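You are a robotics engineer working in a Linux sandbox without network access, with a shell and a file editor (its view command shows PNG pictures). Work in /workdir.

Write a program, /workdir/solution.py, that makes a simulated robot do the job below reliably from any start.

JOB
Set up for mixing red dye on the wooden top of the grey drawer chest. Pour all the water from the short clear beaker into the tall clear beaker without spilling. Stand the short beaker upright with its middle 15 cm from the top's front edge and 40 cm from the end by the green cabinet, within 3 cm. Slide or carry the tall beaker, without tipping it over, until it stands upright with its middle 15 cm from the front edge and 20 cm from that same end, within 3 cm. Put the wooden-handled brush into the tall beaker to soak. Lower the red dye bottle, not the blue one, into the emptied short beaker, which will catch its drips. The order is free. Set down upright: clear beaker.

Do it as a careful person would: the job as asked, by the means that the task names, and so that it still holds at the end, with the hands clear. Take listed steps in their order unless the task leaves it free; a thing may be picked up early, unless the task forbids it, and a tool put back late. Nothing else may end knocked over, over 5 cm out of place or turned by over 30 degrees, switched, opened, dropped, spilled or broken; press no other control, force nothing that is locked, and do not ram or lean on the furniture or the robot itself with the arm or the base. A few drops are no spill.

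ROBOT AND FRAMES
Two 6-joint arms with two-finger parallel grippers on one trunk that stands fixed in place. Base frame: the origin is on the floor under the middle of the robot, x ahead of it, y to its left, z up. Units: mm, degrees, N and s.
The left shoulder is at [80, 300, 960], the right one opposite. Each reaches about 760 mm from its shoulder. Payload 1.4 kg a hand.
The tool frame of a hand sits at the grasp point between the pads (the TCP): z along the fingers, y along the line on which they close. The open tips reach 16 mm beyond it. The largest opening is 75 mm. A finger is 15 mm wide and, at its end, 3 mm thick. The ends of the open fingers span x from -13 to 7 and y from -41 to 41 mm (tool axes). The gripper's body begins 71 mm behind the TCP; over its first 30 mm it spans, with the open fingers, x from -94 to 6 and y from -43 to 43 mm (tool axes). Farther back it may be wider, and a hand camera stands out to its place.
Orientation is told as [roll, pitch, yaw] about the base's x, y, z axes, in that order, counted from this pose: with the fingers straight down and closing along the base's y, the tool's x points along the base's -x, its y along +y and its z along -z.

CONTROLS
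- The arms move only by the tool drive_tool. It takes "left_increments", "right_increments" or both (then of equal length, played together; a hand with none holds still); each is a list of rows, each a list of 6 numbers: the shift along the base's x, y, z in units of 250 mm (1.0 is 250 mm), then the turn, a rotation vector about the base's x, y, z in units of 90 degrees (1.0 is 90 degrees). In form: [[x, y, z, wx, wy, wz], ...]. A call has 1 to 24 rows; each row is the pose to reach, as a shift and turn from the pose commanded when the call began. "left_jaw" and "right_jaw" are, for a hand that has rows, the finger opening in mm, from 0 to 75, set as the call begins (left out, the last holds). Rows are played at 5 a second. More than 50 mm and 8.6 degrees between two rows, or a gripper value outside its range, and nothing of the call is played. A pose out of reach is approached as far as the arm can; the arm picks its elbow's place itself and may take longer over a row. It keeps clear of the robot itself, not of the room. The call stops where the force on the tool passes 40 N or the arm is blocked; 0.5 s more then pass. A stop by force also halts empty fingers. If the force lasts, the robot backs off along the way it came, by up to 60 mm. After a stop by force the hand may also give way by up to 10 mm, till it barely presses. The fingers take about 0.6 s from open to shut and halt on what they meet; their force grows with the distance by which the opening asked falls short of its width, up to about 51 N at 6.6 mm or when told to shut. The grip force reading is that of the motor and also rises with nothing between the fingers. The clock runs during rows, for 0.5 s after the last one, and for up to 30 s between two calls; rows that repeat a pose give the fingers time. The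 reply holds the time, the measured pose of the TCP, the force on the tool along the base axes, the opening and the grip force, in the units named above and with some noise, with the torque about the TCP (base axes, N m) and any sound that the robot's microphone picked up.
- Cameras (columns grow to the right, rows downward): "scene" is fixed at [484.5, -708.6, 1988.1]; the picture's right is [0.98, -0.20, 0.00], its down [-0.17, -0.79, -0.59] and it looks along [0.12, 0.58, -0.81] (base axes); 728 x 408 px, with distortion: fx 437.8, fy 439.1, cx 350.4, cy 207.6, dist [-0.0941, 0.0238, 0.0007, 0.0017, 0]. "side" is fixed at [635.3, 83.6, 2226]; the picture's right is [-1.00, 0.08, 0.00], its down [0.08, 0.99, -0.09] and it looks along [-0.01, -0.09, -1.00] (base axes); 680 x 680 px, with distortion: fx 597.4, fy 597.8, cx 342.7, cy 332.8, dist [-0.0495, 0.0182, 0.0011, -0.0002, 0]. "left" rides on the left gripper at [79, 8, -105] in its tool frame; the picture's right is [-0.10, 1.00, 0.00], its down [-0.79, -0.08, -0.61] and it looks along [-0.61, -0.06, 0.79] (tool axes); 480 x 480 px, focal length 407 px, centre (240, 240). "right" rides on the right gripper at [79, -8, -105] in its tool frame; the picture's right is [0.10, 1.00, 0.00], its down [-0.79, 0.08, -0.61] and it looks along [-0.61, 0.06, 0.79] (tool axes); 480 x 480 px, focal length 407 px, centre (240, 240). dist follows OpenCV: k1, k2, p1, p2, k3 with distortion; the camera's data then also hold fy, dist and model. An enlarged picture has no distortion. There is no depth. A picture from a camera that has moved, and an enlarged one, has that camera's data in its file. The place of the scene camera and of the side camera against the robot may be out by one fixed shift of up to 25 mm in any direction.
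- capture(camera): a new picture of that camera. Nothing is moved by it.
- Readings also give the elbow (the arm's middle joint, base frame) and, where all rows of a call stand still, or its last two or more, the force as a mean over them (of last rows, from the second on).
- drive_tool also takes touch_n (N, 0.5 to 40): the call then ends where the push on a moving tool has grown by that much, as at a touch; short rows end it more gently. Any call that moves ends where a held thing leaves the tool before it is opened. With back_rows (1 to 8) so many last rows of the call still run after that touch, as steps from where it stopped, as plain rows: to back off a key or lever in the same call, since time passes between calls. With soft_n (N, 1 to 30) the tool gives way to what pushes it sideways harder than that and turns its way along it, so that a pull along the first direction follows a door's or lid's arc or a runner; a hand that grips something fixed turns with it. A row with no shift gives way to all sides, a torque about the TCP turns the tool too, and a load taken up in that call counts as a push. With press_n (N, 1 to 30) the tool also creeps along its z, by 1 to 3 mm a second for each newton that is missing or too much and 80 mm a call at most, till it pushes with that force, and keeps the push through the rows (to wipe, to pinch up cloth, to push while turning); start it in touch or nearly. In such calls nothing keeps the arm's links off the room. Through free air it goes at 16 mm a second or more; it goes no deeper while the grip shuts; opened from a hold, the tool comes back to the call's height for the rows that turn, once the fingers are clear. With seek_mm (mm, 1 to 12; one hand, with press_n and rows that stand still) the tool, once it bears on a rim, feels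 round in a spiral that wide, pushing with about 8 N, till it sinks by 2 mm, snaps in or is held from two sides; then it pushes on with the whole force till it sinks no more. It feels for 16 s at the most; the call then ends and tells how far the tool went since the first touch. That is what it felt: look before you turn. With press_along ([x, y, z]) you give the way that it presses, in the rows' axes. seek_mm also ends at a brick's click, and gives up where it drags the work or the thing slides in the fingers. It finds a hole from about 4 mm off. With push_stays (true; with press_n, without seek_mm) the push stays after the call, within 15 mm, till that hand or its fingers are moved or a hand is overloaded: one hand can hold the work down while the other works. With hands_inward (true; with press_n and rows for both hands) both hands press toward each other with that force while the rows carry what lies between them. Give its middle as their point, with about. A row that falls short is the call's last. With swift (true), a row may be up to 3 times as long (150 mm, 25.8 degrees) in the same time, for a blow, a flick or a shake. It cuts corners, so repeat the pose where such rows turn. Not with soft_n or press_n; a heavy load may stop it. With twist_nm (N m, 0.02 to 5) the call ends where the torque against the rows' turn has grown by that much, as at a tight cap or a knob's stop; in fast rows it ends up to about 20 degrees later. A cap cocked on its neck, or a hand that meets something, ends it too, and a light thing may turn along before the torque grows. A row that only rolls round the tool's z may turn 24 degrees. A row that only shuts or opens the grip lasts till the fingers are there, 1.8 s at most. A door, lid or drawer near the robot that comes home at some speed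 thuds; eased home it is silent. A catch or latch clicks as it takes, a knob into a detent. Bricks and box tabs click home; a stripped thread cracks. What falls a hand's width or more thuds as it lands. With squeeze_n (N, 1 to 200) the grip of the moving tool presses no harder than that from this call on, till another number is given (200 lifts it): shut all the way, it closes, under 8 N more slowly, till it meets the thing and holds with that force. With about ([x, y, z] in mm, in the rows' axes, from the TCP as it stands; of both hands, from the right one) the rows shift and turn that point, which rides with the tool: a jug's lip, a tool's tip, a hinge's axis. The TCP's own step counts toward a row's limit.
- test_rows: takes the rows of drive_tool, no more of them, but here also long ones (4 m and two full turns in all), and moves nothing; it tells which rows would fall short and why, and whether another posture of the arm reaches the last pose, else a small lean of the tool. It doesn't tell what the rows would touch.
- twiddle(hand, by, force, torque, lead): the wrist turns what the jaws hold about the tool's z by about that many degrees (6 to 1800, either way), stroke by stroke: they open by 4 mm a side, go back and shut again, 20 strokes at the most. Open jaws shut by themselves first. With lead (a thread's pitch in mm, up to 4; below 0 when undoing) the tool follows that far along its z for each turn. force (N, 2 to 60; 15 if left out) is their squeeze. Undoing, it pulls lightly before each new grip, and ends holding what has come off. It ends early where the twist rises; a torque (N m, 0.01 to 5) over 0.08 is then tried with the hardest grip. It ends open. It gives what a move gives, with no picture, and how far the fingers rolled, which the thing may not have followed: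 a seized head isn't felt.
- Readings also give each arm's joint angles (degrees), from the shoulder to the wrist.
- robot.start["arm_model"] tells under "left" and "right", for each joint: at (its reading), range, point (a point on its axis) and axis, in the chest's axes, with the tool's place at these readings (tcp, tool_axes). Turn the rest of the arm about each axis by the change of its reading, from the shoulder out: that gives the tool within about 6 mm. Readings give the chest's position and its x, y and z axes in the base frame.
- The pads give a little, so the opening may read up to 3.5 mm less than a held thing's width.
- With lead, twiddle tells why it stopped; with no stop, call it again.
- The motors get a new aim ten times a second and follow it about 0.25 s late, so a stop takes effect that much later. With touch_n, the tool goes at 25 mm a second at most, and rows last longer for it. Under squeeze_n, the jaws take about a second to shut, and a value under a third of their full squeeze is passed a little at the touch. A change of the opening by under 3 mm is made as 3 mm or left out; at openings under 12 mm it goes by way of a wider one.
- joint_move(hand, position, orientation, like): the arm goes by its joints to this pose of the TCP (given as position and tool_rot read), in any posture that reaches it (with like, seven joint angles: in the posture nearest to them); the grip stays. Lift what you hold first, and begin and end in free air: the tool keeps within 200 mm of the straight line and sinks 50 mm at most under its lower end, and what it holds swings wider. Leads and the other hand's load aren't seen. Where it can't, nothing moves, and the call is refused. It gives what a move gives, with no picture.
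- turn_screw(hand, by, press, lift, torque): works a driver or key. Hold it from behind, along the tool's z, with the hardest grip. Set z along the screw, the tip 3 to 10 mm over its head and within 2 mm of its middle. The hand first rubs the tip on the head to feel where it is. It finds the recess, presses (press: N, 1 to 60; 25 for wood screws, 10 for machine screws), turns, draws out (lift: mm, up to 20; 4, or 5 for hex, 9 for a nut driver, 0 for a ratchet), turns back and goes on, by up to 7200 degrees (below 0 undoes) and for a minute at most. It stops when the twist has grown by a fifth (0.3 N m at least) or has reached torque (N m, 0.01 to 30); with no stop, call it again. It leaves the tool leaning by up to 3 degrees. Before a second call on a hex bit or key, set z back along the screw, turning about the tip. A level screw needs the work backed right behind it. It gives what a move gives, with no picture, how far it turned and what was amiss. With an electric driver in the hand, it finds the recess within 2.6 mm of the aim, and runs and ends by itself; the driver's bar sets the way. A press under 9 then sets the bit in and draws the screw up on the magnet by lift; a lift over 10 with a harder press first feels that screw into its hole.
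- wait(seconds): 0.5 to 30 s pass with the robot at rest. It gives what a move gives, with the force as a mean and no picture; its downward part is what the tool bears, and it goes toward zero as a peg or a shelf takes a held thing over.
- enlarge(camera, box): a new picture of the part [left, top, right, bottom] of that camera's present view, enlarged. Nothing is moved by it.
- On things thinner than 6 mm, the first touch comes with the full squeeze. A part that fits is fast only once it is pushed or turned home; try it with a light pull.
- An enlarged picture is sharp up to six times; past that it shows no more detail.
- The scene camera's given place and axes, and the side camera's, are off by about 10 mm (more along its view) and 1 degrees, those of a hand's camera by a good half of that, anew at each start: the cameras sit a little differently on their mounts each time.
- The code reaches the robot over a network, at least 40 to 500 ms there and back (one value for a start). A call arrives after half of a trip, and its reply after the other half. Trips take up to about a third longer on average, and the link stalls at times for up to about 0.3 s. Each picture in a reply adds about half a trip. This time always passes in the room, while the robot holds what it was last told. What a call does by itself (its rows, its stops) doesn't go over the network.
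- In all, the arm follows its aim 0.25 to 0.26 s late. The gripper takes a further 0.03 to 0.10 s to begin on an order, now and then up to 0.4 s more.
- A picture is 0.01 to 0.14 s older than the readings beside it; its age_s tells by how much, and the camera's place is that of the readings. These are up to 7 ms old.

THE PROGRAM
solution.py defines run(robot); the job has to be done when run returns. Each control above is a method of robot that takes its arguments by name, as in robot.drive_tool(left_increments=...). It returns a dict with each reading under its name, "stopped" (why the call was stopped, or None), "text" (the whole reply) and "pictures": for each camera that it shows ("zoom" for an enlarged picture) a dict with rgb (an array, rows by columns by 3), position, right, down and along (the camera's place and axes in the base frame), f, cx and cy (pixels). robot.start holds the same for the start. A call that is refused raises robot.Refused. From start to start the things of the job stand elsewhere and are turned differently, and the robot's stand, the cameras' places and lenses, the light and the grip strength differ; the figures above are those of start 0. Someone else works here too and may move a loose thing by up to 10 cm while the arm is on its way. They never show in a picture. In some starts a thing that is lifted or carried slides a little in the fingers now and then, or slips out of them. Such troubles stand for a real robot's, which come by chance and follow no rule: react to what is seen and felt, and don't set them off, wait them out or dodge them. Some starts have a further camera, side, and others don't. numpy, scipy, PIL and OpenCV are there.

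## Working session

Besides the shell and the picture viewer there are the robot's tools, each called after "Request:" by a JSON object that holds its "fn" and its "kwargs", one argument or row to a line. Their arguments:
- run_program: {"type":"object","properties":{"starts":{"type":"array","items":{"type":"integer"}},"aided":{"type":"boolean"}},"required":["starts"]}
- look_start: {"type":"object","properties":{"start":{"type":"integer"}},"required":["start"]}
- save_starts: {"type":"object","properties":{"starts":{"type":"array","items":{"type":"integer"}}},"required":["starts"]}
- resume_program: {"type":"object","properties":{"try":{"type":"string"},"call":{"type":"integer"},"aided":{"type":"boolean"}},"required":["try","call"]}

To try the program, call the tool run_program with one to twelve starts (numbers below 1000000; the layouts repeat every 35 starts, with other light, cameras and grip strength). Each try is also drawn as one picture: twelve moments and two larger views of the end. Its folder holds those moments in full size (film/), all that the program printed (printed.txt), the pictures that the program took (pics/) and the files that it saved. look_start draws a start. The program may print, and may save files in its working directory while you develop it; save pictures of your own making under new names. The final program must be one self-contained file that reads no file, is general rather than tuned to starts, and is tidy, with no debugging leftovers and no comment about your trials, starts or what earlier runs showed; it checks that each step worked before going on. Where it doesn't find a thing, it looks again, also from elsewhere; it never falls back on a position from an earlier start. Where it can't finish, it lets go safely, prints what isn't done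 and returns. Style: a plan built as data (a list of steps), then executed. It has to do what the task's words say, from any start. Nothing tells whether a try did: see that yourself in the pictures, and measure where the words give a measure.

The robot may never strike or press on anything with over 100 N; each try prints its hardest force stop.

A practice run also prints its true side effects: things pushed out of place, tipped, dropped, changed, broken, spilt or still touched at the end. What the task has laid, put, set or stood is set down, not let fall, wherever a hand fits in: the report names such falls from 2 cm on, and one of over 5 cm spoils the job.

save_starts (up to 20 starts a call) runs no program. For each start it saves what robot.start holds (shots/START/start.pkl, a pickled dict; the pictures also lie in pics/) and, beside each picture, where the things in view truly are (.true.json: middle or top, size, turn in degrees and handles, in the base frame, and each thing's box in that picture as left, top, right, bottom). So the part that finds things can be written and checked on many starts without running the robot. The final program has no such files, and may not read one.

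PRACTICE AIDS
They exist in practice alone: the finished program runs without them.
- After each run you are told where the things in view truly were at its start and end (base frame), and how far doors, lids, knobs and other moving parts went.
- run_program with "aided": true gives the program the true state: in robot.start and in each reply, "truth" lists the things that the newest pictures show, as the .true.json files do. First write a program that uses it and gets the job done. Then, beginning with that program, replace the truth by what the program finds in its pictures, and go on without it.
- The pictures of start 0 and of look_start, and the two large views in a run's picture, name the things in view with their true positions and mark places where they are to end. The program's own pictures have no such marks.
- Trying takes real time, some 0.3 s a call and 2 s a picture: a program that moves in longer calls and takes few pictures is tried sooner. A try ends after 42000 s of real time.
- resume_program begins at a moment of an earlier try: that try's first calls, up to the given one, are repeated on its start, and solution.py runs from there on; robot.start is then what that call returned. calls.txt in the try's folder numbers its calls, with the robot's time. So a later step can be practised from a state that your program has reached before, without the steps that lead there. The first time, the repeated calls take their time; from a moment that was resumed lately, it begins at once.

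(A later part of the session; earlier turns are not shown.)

Request:
{"fn": "run_program", "kwargs": {
  "starts": [86,101,90,96,77,71,75,78,83,87,88,97],
  "aided": true
}}

```text
start 86: the program ran to its end; ended at 421 s after 272 calls; force stops 0; side effects: none; picture: runs/019_start86/film.png
truly, at the start (base frame, mm): rinse beaker middle [568.0, 70.0, 970.0], turned 95.0 degrees; measuring beaker middle [544.0, -116.0, 995.0], turned 75.0 degrees; pattern chest top top [667.0, -61.0, 920.0], turned -85.0 degrees; cement brush middle [366.0, 148.0, 928.0], turned 106.0 degrees; dye bottle middle [475.0, 141.0, 985.0], turned -168.0 degrees; counter pattern middle [500.0, -378.0, 921.0], turned -85.0 degrees; pattern chest size thirty-five drawer middle [559.0, -71.0, 799.0], slid to 0.0 (shut 0.0, open 437.0); pattern chest size thirty-six drawer middle [559.0, -71.0, 692.0], slid to 0.0 (shut 0.0, open 437.0)
truly, at the end (base frame, mm): rinse beaker middle [487.0, 51.0, 970.0], turned 87.0 degrees; measuring beaker middle [474.0, 259.0, 995.0], turned 122.0 degrees; pattern chest top top [667.0, -61.0, 920.0], turned -85.0 degrees; cement brush middle [484.0, 265.0, 1018.0], turned -20.0 degrees; dye bottle middle [492.0, 52.0, 989.0], turned -169.0 degrees; counter pattern middle [500.0, -378.0, 921.0], turned -85.0 degrees; dye bottle middle [691.0, 383.0, 985.0], turned 95.0 degrees; pattern chest size thirty-five drawer middle [559.0, -71.0, 799.0], slid to 0.0 (shut 0.0, open 437.0)
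truly, parts that move: pattern chest size thirty-five drawer slides from 0 (shut) to 437 (open) mm: 0 at the start, 0 to 0 on the way, 0 at the end; pattern chest size thirty-six drawer slides from 0 (shut) to 437 (open) mm: 0 at the start, 0 to 0 on the way, 0 at the end; pattern chest size thirty-seven drawer slides from 0 (shut) to 437 (open) mm: 0 at the start, 0 to 0 on the way, 0 at the end
t421 c272 All is done.
t421 c272 END {'short': [403.0, 151.0], 'tall ': [193.0, 157.0], 'red b': [401.0, 156.0], 'blue ': [90.0, 384.0], 'brush': [193.0, 157.0]} [272, 420.9]

start 101: the program ran to its end; ended at 420 s after 240 calls; force stops 0; side effects: none; picture: runs/019_start101/film.png
truly, at the start (base frame, mm): rinse beaker middle [610.0, 267.0, 970.0], turned -164.0 degrees; measuring beaker middle [672.0, 49.0, 995.0], turned -10.0 degrees; pattern chest top top [672.0, -20.0, 920.0], turned -84.0 degrees; cement brush middle [366.0, 144.0, 928.0], turned 79.0 degrees; dye bottle middle [586.0, 431.0, 985.0], turned -66.0 degrees; counter pattern middle [548.0, -275.0, 921.0], turned -84.0 degrees; pattern chest size thirty-five drawer middle [565.0, -30.0, 799.0], slid to 0.0 (shut 0.0, open 437.0); pattern chest size thirty-six drawer middle [565.0, -30.0, 692.0], slid to 0.0 (shut 0.0, open 437.0)
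truly, at the end (base frame, mm): rinse beaker middle [504.0, 88.0, 970.0], turned 143.0 degrees; measuring beaker middle [476.0, 291.0, 995.0], turned 8.0 degrees; pattern chest top top [672.0, -20.0, 920.0], turned -84.0 degrees; cement brush middle [502.0, 293.0, 1018.0], turned -180.0 degrees; dye bottle middle [507.0, 85.0, 989.0], turned -73.0 degrees; counter pattern middle [548.0, -275.0, 921.0], turned -84.0 degrees
truly, parts that move: pattern chest size thirty-five drawer slides from 0 (shut) to 437 (open) mm: 0 at the start, 0 to 0 on the way, 0 at the end; pattern chest size thirty-six drawer slides from 0 (shut) to 437 (open) mm: 0 at the start, 0 to 0 on the way, 0 at the end; pattern chest size thirty-seven drawer slides from 0 (shut) to 437 (open) mm: 0 at the start, 0 to 0 on the way, 0 at the end
t235 c129 Setback: stopped in row 2 (left hand): the held thing left the tool; the commanded pose is now the measured one
t420 c240 All is done.
t420 c240 END {'short': [406.0, 162.0], 'tall ': [200.0, 154.0], 'blue ': [30.0, 430.0], 'red b': [409.0, 165.0], 'brush': [200.0, 154.0]} [240, 419.7]

start 90: the program ran to its end; ended at 472 s after 262 calls; force stops 0; side effects: none; picture: runs/019_start90/film.png
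truly, at the start (base frame, mm): rinse beaker middle [607.0, 241.0, 970.0], turned 178.0 degrees; measuring beaker middle [706.0, 36.0, 995.0], turned 140.0 degrees; pattern chest top top [847.0, 163.0, 920.0], turned -51.0 degrees; cement brush middle [434.0, 220.0, 928.0], turned -71.0 degrees; dye bottle middle [612.0, 443.0, 985.0], turned -54.0 degrees; dye bottle middle [626.0, 549.0, 985.0], turned 129.0 degrees
truly, at the end (base frame, mm): rinse beaker middle [630.0, 157.0, 970.0], turned 126.0 degrees; measuring beaker middle [512.0, 312.0, 995.0], turned 143.0 degrees; pattern chest top top [847.0, 163.0, 920.0], turned -51.0 degrees; cement brush middle [526.0, 309.0, 1018.0], turned 3.0 degrees; dye bottle middle [633.0, 158.0, 989.0], turned -60.0 degrees; dye bottle middle [626.0, 549.0, 985.0], turned 129.0 degrees
truly, parts that move: pattern chest size thirty-five drawer slides from 0 (shut) to 437 (open) mm: 0 at the start, 0 to 0 on the way, 0 at the end; pattern chest size thirty-six drawer slides from 0 (shut) to 437 (open) mm: 0 at the start, 0 to 0 on the way, 0 at the end
t39 c21 Setback: the hand's camera does not see the tall beaker where it stood
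t73 c34 Setback: the hand's camera does not see the tall beaker where it stood
t471 c262 All is done.
t471 c262 END {'short': [398.0, 148.0], 'tall ': [205.0, 153.0], 'red b': [404.0, 150.0], 'blue ': [90.0, 388.0], 'brush': [205.0, 153.0]} [262, 471.2]

start 96: the program ran to its end; ended at 436 s after 238 calls; force stops 0; side effects: none; picture: runs/019_start96/film.png
truly, at the start (base frame, mm): rinse beaker middle [662.0, 123.0, 970.0], turned 115.0 degrees; measuring beaker middle [619.0, -86.0, 995.0], turned 95.0 degrees; pattern chest top top [673.0, 31.0, 920.0], turned -95.0 degrees; cement brush middle [415.0, 33.0, 928.0], turned -155.0 degrees; dye bottle middle [674.0, 246.0, 985.0], turned 138.0 degrees; counter pattern middle [493.0, -360.0, 921.0], turned -95.0 degrees; pattern chest size thirty-five drawer middle [565.0, 39.0, 799.0], slid to 0.0 (shut 0.0, open 437.0)
truly, at the end (base frame, mm): rinse beaker middle [518.0, 179.0, 970.0], turned 114.0 degrees; measuring beaker middle [530.0, 370.0, 995.0], turned 114.0 degrees; pattern chest top top [673.0, 31.0, 920.0], turned -95.0 degrees; cement brush middle [511.0, 368.0, 1016.0], turned 6.0 degrees; dye bottle middle [522.0, 177.0, 989.0], turned 130.0 degrees; counter pattern middle [493.0, -360.0, 921.0], turned -95.0 degrees
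truly, parts that move: pattern chest size thirty-five drawer slides from 0 (shut) to 437 (open) mm: 0 at the start, 0 to 0 on the way, 0 at the end; pattern chest size thirty-six drawer slides from 0 (shut) to 437 (open) mm: 0 at the start, 0 to 0 on the way, 0 at the end; pattern chest size thirty-seven drawer slides from 0 (shut) to 437 (open) mm: 0 at the start, 0 to 0 on the way, 0 at the end
t47 c15 Setback: the tall beaker is no longer where it stood
t435 c238 All is done.
t435 c238 END {'short': [393.0, 157.0], 'tall ': [201.0, 153.0], 'red b': [394.0, 161.0], 'blue ': [194.0, 433.0], 'brush': [201.0, 153.0]} [238, 435.0]

start 77: the program ran to its end; ended at 445 s after 278 calls; force stops 0; side effects: none; picture: runs/019_start77/film.png
truly, at the start (base frame, mm): rinse beaker middle [649.0, 42.0, 970.0], turned -47.0 degrees; measuring beaker middle [677.0, -147.0, 995.0], turned 179.0 degrees; pattern chest top top [739.0, -86.0, 920.0], turned -84.0 degrees; cement brush middle [466.0, 10.0, 928.0], turned 96.0 degrees; dye bottle middle [693.0, 151.0, 985.0], turned -47.0 degrees; counter pattern middle [632.0, -454.0, 921.0], turned -84.0 degrees; pattern chest size thirty-five drawer middle [632.0, -98.0, 799.0], slid to 0.0 (shut 0.0, open 437.0); pattern chest size thirty-six drawer middle [632.0, -98.0, 692.0], slid to 0.0 (shut 0.0, open 437.0); quarter pattern middle [718.0, -385.0, 780.0], turned -87.0 degrees
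truly, at the end (base frame, mm): rinse beaker middle [563.0, 21.0, 970.0], turned -41.0 degrees; measuring beaker middle [533.0, 224.0, 995.0], turned -165.0 degrees; pattern chest top top [739.0, -86.0, 920.0], turned -84.0 degrees; cement brush middle [537.0, 222.0, 1018.0], turned -7.0 degrees; dye bottle middle [567.0, 22.0, 989.0], turned -85.0 degrees; counter pattern middle [632.0, -454.0, 921.0], turned -84.0 degrees
truly, parts that move: pattern chest size thirty-five drawer slides from 0 (shut) to 437 (open) mm: 0 at the start, 0 to 0 on the way, 0 at the end; pattern chest size thirty-six drawer slides from 0 (shut) to 437 (open) mm: 0 at the start, 0 to 0 on the way, 0 at the end; pattern chest size thirty-seven drawer slides from 0 (shut) to 437 (open) mm: 0 at the start, 0 to 0 on the way, 0 at the end
t445 c278 All is done.
t445 c278 END {'short': [404.0, 157.0], 'tall ': [199.0, 149.0], 'red b': [404.0, 163.0], 'blue ': [143.0, 432.0], 'brush': [199.0, 149.0]} [278, 444.9]

start 71: the program ran to its end; ended at 430 s after 265 calls; force stops 0; side effects: none; picture: runs/019_start71/film.png
truly, at the start (base frame, mm): rinse beaker middle [667.0, 166.0, 970.0], turned -85.0 degrees; measuring beaker middle [695.0, -76.0, 995.0], turned 89.0 degrees; pattern chest top top [726.0, -6.0, 920.0], turned -86.0 degrees; cement brush middle [450.0, 185.0, 928.0], turned 85.0 degrees; dye bottle middle [657.0, 470.0, 985.0], turned -13.0 degrees; counter pattern middle [595.0, -267.0, 921.0], turned -86.0 degrees; vamp pattern middle [654.0, 177.0, 780.0], turned -94.0 degrees; quarter pattern middle [691.0, -304.0, 780.0], turned -89.0 degrees; pattern chest size thirty-five drawer middle [619.0, -13.0, 799.0], slid to 0.0 (shut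 0.0, open 437.0)
truly, at the end (base frame, mm): rinse beaker middle [555.0, 109.0, 970.0], turned -88.0 degrees; measuring beaker middle [528.0, 312.0, 995.0], turned 147.0 degrees; pattern chest top top [726.0, -6.0, 920.0], turned -86.0 degrees; cement brush middle [535.0, 317.0, 1018.0], turned -2.0 degrees; dye bottle middle [559.0, 107.0, 989.0], turned -53.0 degrees; counter pattern middle [595.0, -267.0, 921.0], turned -86.0 degrees
truly, parts that move: pattern chest size thirty-five drawer slides from 0 (shut) to 437 (open) mm: 0 at the start, 0 to 0 on the way, 0 at the end; findings cabinet laces drawer slides from 0 (shut) to 250 (open) mm: 0 at the start, 0 to 0 on the way, 0 at the end
t430 c265 All is done.
t430 c265 END {'short': [403.0, 158.0], 'tall ': [198.0, 145.0], 'blue ': [39.0, 433.0], 'red b': [406.0, 162.0], 'brush': [198.0, 145.0]} [265, 429.6]

start 75: the program ran to its end; ended at 568 s after 353 calls; force stops 0; side effects: none; picture: runs/019_start75/film.png
truly, at the start (base frame, mm): rinse beaker middle [604.0, -28.0, 970.0], turned -155.0 degrees; measuring beaker middle [601.0, -157.0, 995.0], turned 99.0 degrees; pattern chest top top [712.0, -152.0, 920.0], turned -84.0 degrees; cement brush middle [440.0, 53.0, 928.0], turned -163.0 degrees; dye bottle middle [753.0, 241.0, 985.0], turned -147.0 degrees; counter pattern middle [591.0, -429.0, 921.0], turned -84.0 degrees; pattern chest size thirty-five drawer middle [605.0, -162.0, 799.0], slid to 0.0 (shut 0.0, open 437.0); pattern chest size thirty-six drawer middle [605.0, -162.0, 692.0], slid to 0.0 (shut 0.0, open 437.0); pattern chest size thirty-seven drawer middle [605.0, -162.0, 585.0], slid to 0.0 (shut 0.0, open 437.0)
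truly, at the end (base frame, mm): rinse beaker middle [533.0, -43.0, 970.0], turned -165.0 degrees; measuring beaker middle [507.0, 157.0, 995.0], turned 169.0 degrees; pattern chest top top [712.0, -152.0, 920.0], turned -84.0 degrees; cement brush middle [512.0, 160.0, 1018.0], turned -134.0 degrees; dye bottle middle [535.0, -48.0, 989.0], turned -174.0 degrees; counter pattern middle [593.0, -429.0, 921.0], turned -85.0 degrees; pattern chest size thirty-five drawer middle [605.0, -162.0, 799.0], slid to 0.0 (shut 0.0, open 437.0)
truly, parts that move: pattern chest size thirty-five drawer slides from 0 (shut) to 437 (open) mm: 0 at the start, 0 to 0 on the way, 0 at the end; pattern chest size thirty-six drawer slides from 0 (shut) to 437 (open) mm: 0 at the start, 0 to 0 on the way, 0 at the end; pattern chest size thirty-seven drawer slides from 0 (shut) to 437 (open) mm: 0 at the start, 0 to 0 on the way, 0 at the end
t216 c127 Setback: the tall beaker did not end at its place
t568 c353 All is done.
t568 c353 END {'short': [403.0, 153.0], 'tall ': [200.0, 146.0], 'red b': [406.0, 154.0], 'blue ': [51.0, 430.0], 'brush': [200.0, 146.0]} [353, 568.0]

start 78: the program ran to its end; ended at 476 s after 268 calls; force stops 0; side effects: none; picture: runs/019_start78/film.png
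truly, at the start (base frame, mm): rinse beaker middle [620.0, 115.0, 970.0], turned 172.0 degrees; measuring beaker middle [630.0, -139.0, 995.0], turned 86.0 degrees; pattern chest top top [655.0, -71.0, 920.0], turned -97.0 degrees; cement brush middle [425.0, 86.0, 928.0], turned -99.0 degrees; dye bottle middle [644.0, 210.0, 985.0], turned 47.0 degrees; counter pattern middle [479.0, -290.0, 921.0], turned -97.0 degrees
truly, at the end (base frame, mm): rinse beaker middle [507.0, 80.0, 970.0], turned 133.0 degrees; measuring beaker middle [528.0, 278.0, 995.0], turned 122.0 degrees; pattern chest top top [655.0, -71.0, 920.0], turned -97.0 degrees; cement brush middle [532.0, 278.0, 1018.0], turned -16.0 degrees; dye bottle middle [509.0, 78.0, 989.0], turned 28.0 degrees; counter pattern middle [479.0, -290.0, 921.0], turned -97.0 degrees; pattern chest size thirty-five drawer middle [548.0, -58.0, 799.0], slid to 0.0 (shut 0.0, open 437.0)
truly, parts that move: pattern chest size thirty-five drawer slides from 0 (shut) to 437 (open) mm: 0 at the start, 0 to 0 on the way, 0 at the end; pattern chest size thirty-six drawer slides from 0 (shut) to 437 (open) mm: 0 at the start, 0 to 0 on the way, 0 at the end
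t475 c268 All is done.
t475 c268 END {'tall ': [198.0, 152.0], 'short': [399.0, 155.0], 'red b': [401.0, 157.0], 'blue ': [27.0, 430.0], 'brush': [198.0, 152.0]} [268, 474.8]

start 83: the program ran to its end; ended at 402 s after 265 calls; force stops 0; side effects: none; picture: runs/019_start83/film.png
truly, at the start (base frame, mm): rinse beaker middle [649.0, 219.0, 970.0], turned -90.0 degrees; measuring beaker middle [622.0, 77.0, 995.0], turned 18.0 degrees; pattern chest top top [673.0, -9.0, 920.0], turned -86.0 degrees; cement brush middle [378.0, 193.0, 928.0], turned -94.0 degrees; dye bottle middle [591.0, 319.0, 985.0], turned -86.0 degrees; counter pattern middle [542.0, -251.0, 921.0], turned -86.0 degrees; pattern chest size thirty-five drawer middle [566.0, -16.0, 799.0], slid to 0.0 (shut 0.0, open 437.0); pattern chest size thirty-six drawer middle [566.0, -16.0, 692.0], slid to 0.0 (shut 0.0, open 437.0)
truly, at the end (base frame, mm): rinse beaker middle [500.0, 105.0, 970.0], turned -113.0 degrees; measuring beaker middle [484.0, 305.0, 995.0], turned 42.0 degrees; pattern chest top top [673.0, -9.0, 920.0], turned -86.0 degrees; cement brush middle [494.0, 303.0, 1018.0], turned 170.0 degrees; dye bottle middle [506.0, 105.0, 989.0], turned -114.0 degrees; counter pattern middle [542.0, -251.0, 921.0], turned -86.0 degrees
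truly, parts that move: pattern chest size thirty-five drawer slides from 0 (shut) to 437 (open) mm: 0 at the start, 0 to 0 on the way, 0 at the end; pattern chest size thirty-six drawer slides from 0 (shut) to 437 (open) mm: 0 at the start, 0 to 0 on the way, 0 at the end
t402 c265 All is done.
t402 c265 END {'tall ': [202.0, 152.0], 'short': [402.0, 153.0], 'red b': [401.0, 159.0], 'blue ': [20.0, 429.0], 'brush': [202.0, 152.0]} [265, 402.2]

start 87: the program ran to its end; ended at 590 s after 334 calls; force stops 0; side effects: none; picture: runs/019_start87/film.png
truly, at the start (base frame, mm): rinse beaker middle [640.0, 214.0, 970.0], turned -144.0 degrees; measuring beaker middle [649.0, 2.0, 995.0], turned -27.0 degrees; pattern chest top top [668.0, 168.0, 920.0], turned -83.0 degrees; cement brush middle [383.0, 194.0, 928.0], turned -103.0 degrees; dye bottle middle [649.0, 360.0, 985.0], turned -24.0 degrees; counter pattern middle [571.0, -254.0, 921.0], turned -83.0 degrees
truly, at the end (base frame, mm): rinse beaker middle [488.0, 274.0, 970.0], turned -134.0 degrees; measuring beaker middle [468.0, 479.0, 995.0], turned 67.0 degrees; pattern chest top top [668.0, 168.0, 920.0], turned -83.0 degrees; cement brush middle [451.0, 470.0, 1015.0], turned 28.0 degrees; dye bottle middle [493.0, 275.0, 989.0], turned -5.0 degrees; counter pattern middle [571.0, -254.0, 921.0], turned -83.0 degrees; pattern chest size thirty-five drawer middle [561.0, 155.0, 799.0], slid to 0.0 (shut 0.0, open 437.0)
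truly, parts that move: pattern chest size thirty-five drawer slides from 0 (shut) to 437 (open) mm: 0 at the start, 0 to 0 on the way, 0 at the end; pattern chest size thirty-six drawer slides from 0 (shut) to 437 (open) mm: 0 at the start, 0 to 0 on the way, 0 at the end; pattern chest size thirty-seven drawer slides from 0 (shut) to 437 (open) mm: 0 at the start, 0 to 0 on the way, 0 at the end
t44 c20 Setback: the hand's camera does not see the tall beaker where it stood
t275 c149 Setback: stopped in row 7 (left hand): the held thing left the tool; the commanded pose is now the measured one
t313 c169 Setback: stopped in row 2 (left hand): the held thing left the tool; the commanded pose is now the measured one
t435 c246 Setback: stopped in row 7 (left hand): the held thing left the tool; the commanded pose is now the measured one
t481 c271 Setback: stopped in row 8 (left hand): the held thing left the tool; the commanded pose is now the measured one
t589 c334 All is done.
t589 c334 END {'tall ': [197.0, 159.0], 'short': [403.0, 153.0], 'red b': [403.0, 158.0], 'blue ': [198.0, 431.0], 'brush': [197.0, 159.0]} [334, 589.4]

start 88: the program ran to its end; ended at 606 s after 308 calls; force stops 0; side effects: none; picture: runs/019_start88/film.png
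truly, at the start (base frame, mm): rinse beaker middle [600.0, -27.0, 970.0], turned -148.0 degrees; measuring beaker middle [651.0, -305.0, 995.0], turned 2.0 degrees; pattern chest top top [665.0, -94.0, 920.0], turned -88.0 degrees; cement brush middle [429.0, -90.0, 928.0], turned 173.0 degrees; dye bottle middle [680.0, 287.0, 985.0], turned -149.0 degrees; counter pattern middle [529.0, -458.0, 921.0], turned -88.0 degrees; pattern chest size thirty-five drawer middle [558.0, -97.0, 799.0], slid to 0.0 (shut 0.0, open 437.0); pattern chest size thirty-six drawer middle [558.0, -97.0, 692.0], slid to 0.0 (shut 0.0, open 437.0)
truly, at the end (base frame, mm): rinse beaker middle [500.0, 9.0, 970.0], turned -146.0 degrees; measuring beaker middle [482.0, 227.0, 995.0], turned 67.0 degrees; pattern chest top top [665.0, -94.0, 920.0], turned -88.0 degrees; cement brush middle [486.0, 237.0, 1018.0], turned 18.0 degrees; dye bottle middle [501.0, 5.0, 989.0], turned -161.0 degrees; counter pattern middle [529.0, -458.0, 921.0], turned -88.0 degrees; pattern chest size thirty-five drawer middle [558.0, -97.0, 799.0], slid to 0.0 (shut 0.0, open 437.0)
truly, parts that move: pattern chest size thirty-five drawer slides from 0 (shut) to 437 (open) mm: 0 at the start, 0 to 0 on the way, 0 at the end; pattern chest size thirty-six drawer slides from 0 (shut) to 437 (open) mm: 0 at the start, 0 to 0 on the way, 0 at the end
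t458 c230 Setback: the red bottle did not end at its place
t604 c308 All is done.
t604 c308 END {'short': [418.0, 158.0], 'tall ': [201.0, 147.0], 'red b': [420.0, 159.0], 'blue ': [147.0, 432.0], 'brush': [201.0, 147.0]} [308, 604.5]

start 97: the program ran to its end; ended at 524 s after 272 calls; force stops 0; side effects: none; picture: runs/019_start97/film.png
truly, at the start (base frame, mm): rinse beaker middle [574.0, -128.0, 970.0], turned 13.0 degrees; measuring beaker middle [576.0, -306.0, 995.0], turned 91.0 degrees; pattern chest top top [681.0, -155.0, 920.0], turned -91.0 degrees; cement brush middle [388.0, -75.0, 928.0], turned -102.0 degrees; dye bottle middle [665.0, 121.0, 985.0], turned -112.0 degrees; pattern chest size thirty-five drawer middle [573.0, -154.0, 799.0], slid to 0.0 (shut 0.0, open 437.0); pattern chest size thirty-six drawer middle [573.0, -154.0, 692.0], slid to 0.0 (shut 0.0, open 437.0); counter pattern middle [529.0, -529.0, 921.0], turned -91.0 degrees; pattern chest size thirty-seven drawer middle [573.0, -154.0, 585.0], slid to 0.0 (shut 0.0, open 437.0)
truly, at the end (base frame, mm): rinse beaker middle [515.0, -26.0, 970.0], turned 38.0 degrees; measuring beaker middle [515.0, 178.0, 995.0], turned 116.0 degrees; pattern chest top top [681.0, -155.0, 920.0], turned -91.0 degrees; cement brush middle [503.0, 181.0, 1013.0], turned -24.0 degrees; dye bottle middle [521.0, -26.0, 989.0], turned -83.0 degrees; counter pattern middle [529.0, -529.0, 921.0], turned -91.0 degrees; pattern chest size thirty-five drawer middle [573.0, -154.0, 799.0], slid to 0.0 (shut 0.0, open 437.0)
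truly, parts that move: pattern chest size thirty-five drawer slides from 0 (shut) to 437 (open) mm: 0 at the start, 0 to 0 on the way, 0 at the end; pattern chest size thirty-six drawer slides from 0 (shut) to 437 (open) mm: 0 at the start, 0 to 0 on the way, 0 at the end; pattern chest size thirty-seven drawer slides from 0 (shut) to 437 (open) mm: 0 at the start, 0 to 0 on the way, 0 at the end
t523 c272 All is done.
t523 c272 END {'tall ': [198.0, 151.0], 'short': [403.0, 155.0], 'red b': [403.0, 159.0], 'blue ': [165.0, 430.0], 'brush': [198.0, 151.0]} [272, 522.7]
```

```bash
cd /workdir; cp -r src src_019; wc -l src/*; tail -20 /tmp/simall.txt; cat dev/mk.sh; ls runs | tail -15
```

```text
  314 src/10_geom.py
  311 src/20_plan.py
   70 src/25_route.py
  409 src/30_view.py
  116 src/40_arm.py
  377 src/60_job.py
 1597 total
25/0  45s t221 Tr55 (4:0/435) Sr61 (3:32/116) (3:25/131) Rl75 (5:377/379) Bl70 [All is done.]
25/1  28s t224 Tr55 (3:0/400) Sl61 (3:28/143) (4:24/90) Rl70 (5:330/375) Bl70 [All is done.]
26/0  78s t332 T~r55 (2:0/179) Tl49 (7:174/527) [moved] Sl49 (3:31/183) (4:30/103) Rl60 (5:162/220) Bl110 [no way to put the brush into the tall beaker with this grip] B~r105 Bl80 [All is done.]
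26/1  51s t257 T~r55 (2:0/183) [moved] Tl52 (5:0/516) Sl52 (4:23/169) (3:27/109) Rl60 (5:150/234) Bl105 [All is done.]
27/0  61s t265 T~r55 (6:0/512) Sl64 (3:34/171) (2:40/54) [moved] Tl43 (2:0/83) Rl80 (5:324/324) Bl75 [All is done.]
27/1  60s t293 T~r55 (4:0/522) [moved] S~r49 (2:0/130) Sl55 (5:59/168) (3:38/76) Rl75 (5:212/234) Tl40 (2:0/80) Br100 [All is done.]
28/0  51s t250 T~r49 (6:185/378) Tl40 (2:0/206) Sl49 (3:25/170) (3:25/88) Rl60 (4:117/214) Br110 [All is done.]
28/1  44s t257 T~r46 (4:203/385) Tl43 (2:0/204) [moved] Sl61 (3:29/224) (3:21/96) Rl65 (5:150/228) Br110 [All is done.]
29/0  87s t311 S~r49 (2:0/135) B~r105 Tr61 (9:355/578) Sl52 (3:30/135) (3:18/101) Rl70 (6:198/202) [moved] Br100 [All is done.]
29/1  76s t340 S~r52 (2:0/126) B~r105 Tr64 (9:380/604) [moved] S~r40 (2:0/99) Sl52 (4:26/180) (3:26/99) Rl75 (4:107/122) Br100 [All is done.]
30/0  68s t258 T~r49 (2:0/141) Sl55 (3:27/53) (3:24/57) Rl65 (5:129/230) Tl46 (5:232/502) [moved] Bl110 [All is done.]
30/1  44s t253 T~r46 (2:0/146) Sl55 (3:38/65) (3:17/58) [moved] Rl75 (5:172/311) Tl46 (5:230/502) Bl100 [All is done.]
31/0  35s t225 [moved] Tl64 (3:0/274) Sl52 (3:27/169) (3:24/92) Rl60 (4:407/427) Bl85 [All is done.]
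31/1  38s t241 Tl67 (3:0/314) [moved] Sl58 (7:12/328) (5:312/323) Rl60 (5:352/357) Bl85 [All is done.]
32/0  47s t229 T~l61 (4:0/385) Sl49 (3:27/94) (3:25/66) [moved] Rl80 (6:405/474) Bl100 [All is done.]
32/1  23s t222 T~l61 (3:0/375) Sl49 (3:29/69) (3:16/76) Rl75 (6:393/395) Bl100 [All is done.]
33/0  39s t255 T~r46 (2:0/143) Sl52 (3:29/100) (3:18/55) Rl65 (5:150/275) Tl43 (5:327/513) Bl85 [All is done.]
33/1  28s t262 T~r43 (2:0/144) Sl49 (3:34/98) (3:17/47) [moved] Rl75 (5:174/269) Tl43 (7:332/487) Bl80 [All is done.]
34/0  36s t246 T~r61 (2:0/152) Tl40 (4:0/304) Sl46 (4:34/88) (3:25/89) Rl60 (5:298/348) Bl95 [All is done.]
34/1  27s t245 T~r58 (2:0/159) Tl43 (3:0/299) Sl49 (3:27/101) (3:18/90) Rl65 (6:373/401) Bl95 [All is done.]
#!/bin/bash
# mk.sh -> final; mk.sh dev -> with logging; mk.sh noside -> logging, without the side camera
cd /workdir
case "$1" in
 dev) cat src/[0-9]*.py dev/log.py > solution.py;;
 noside) (cat src/[0-9]*.py; sed 's/NO_SIDE=False/NO_SIDE=True/' dev/log.py) > solution.py;;
 *) cat src/[0-9]*.py > solution.py;;
esac
python3 -c "import ast;ast.parse(open('solution.py').read())"
018_start95
018_start96
018_start99
019_start101
019_start71
019_start75
019_start77
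019_start78
019_start83
019_start86
019_start87
019_start88
019_start90
019_start96
019_start97
```

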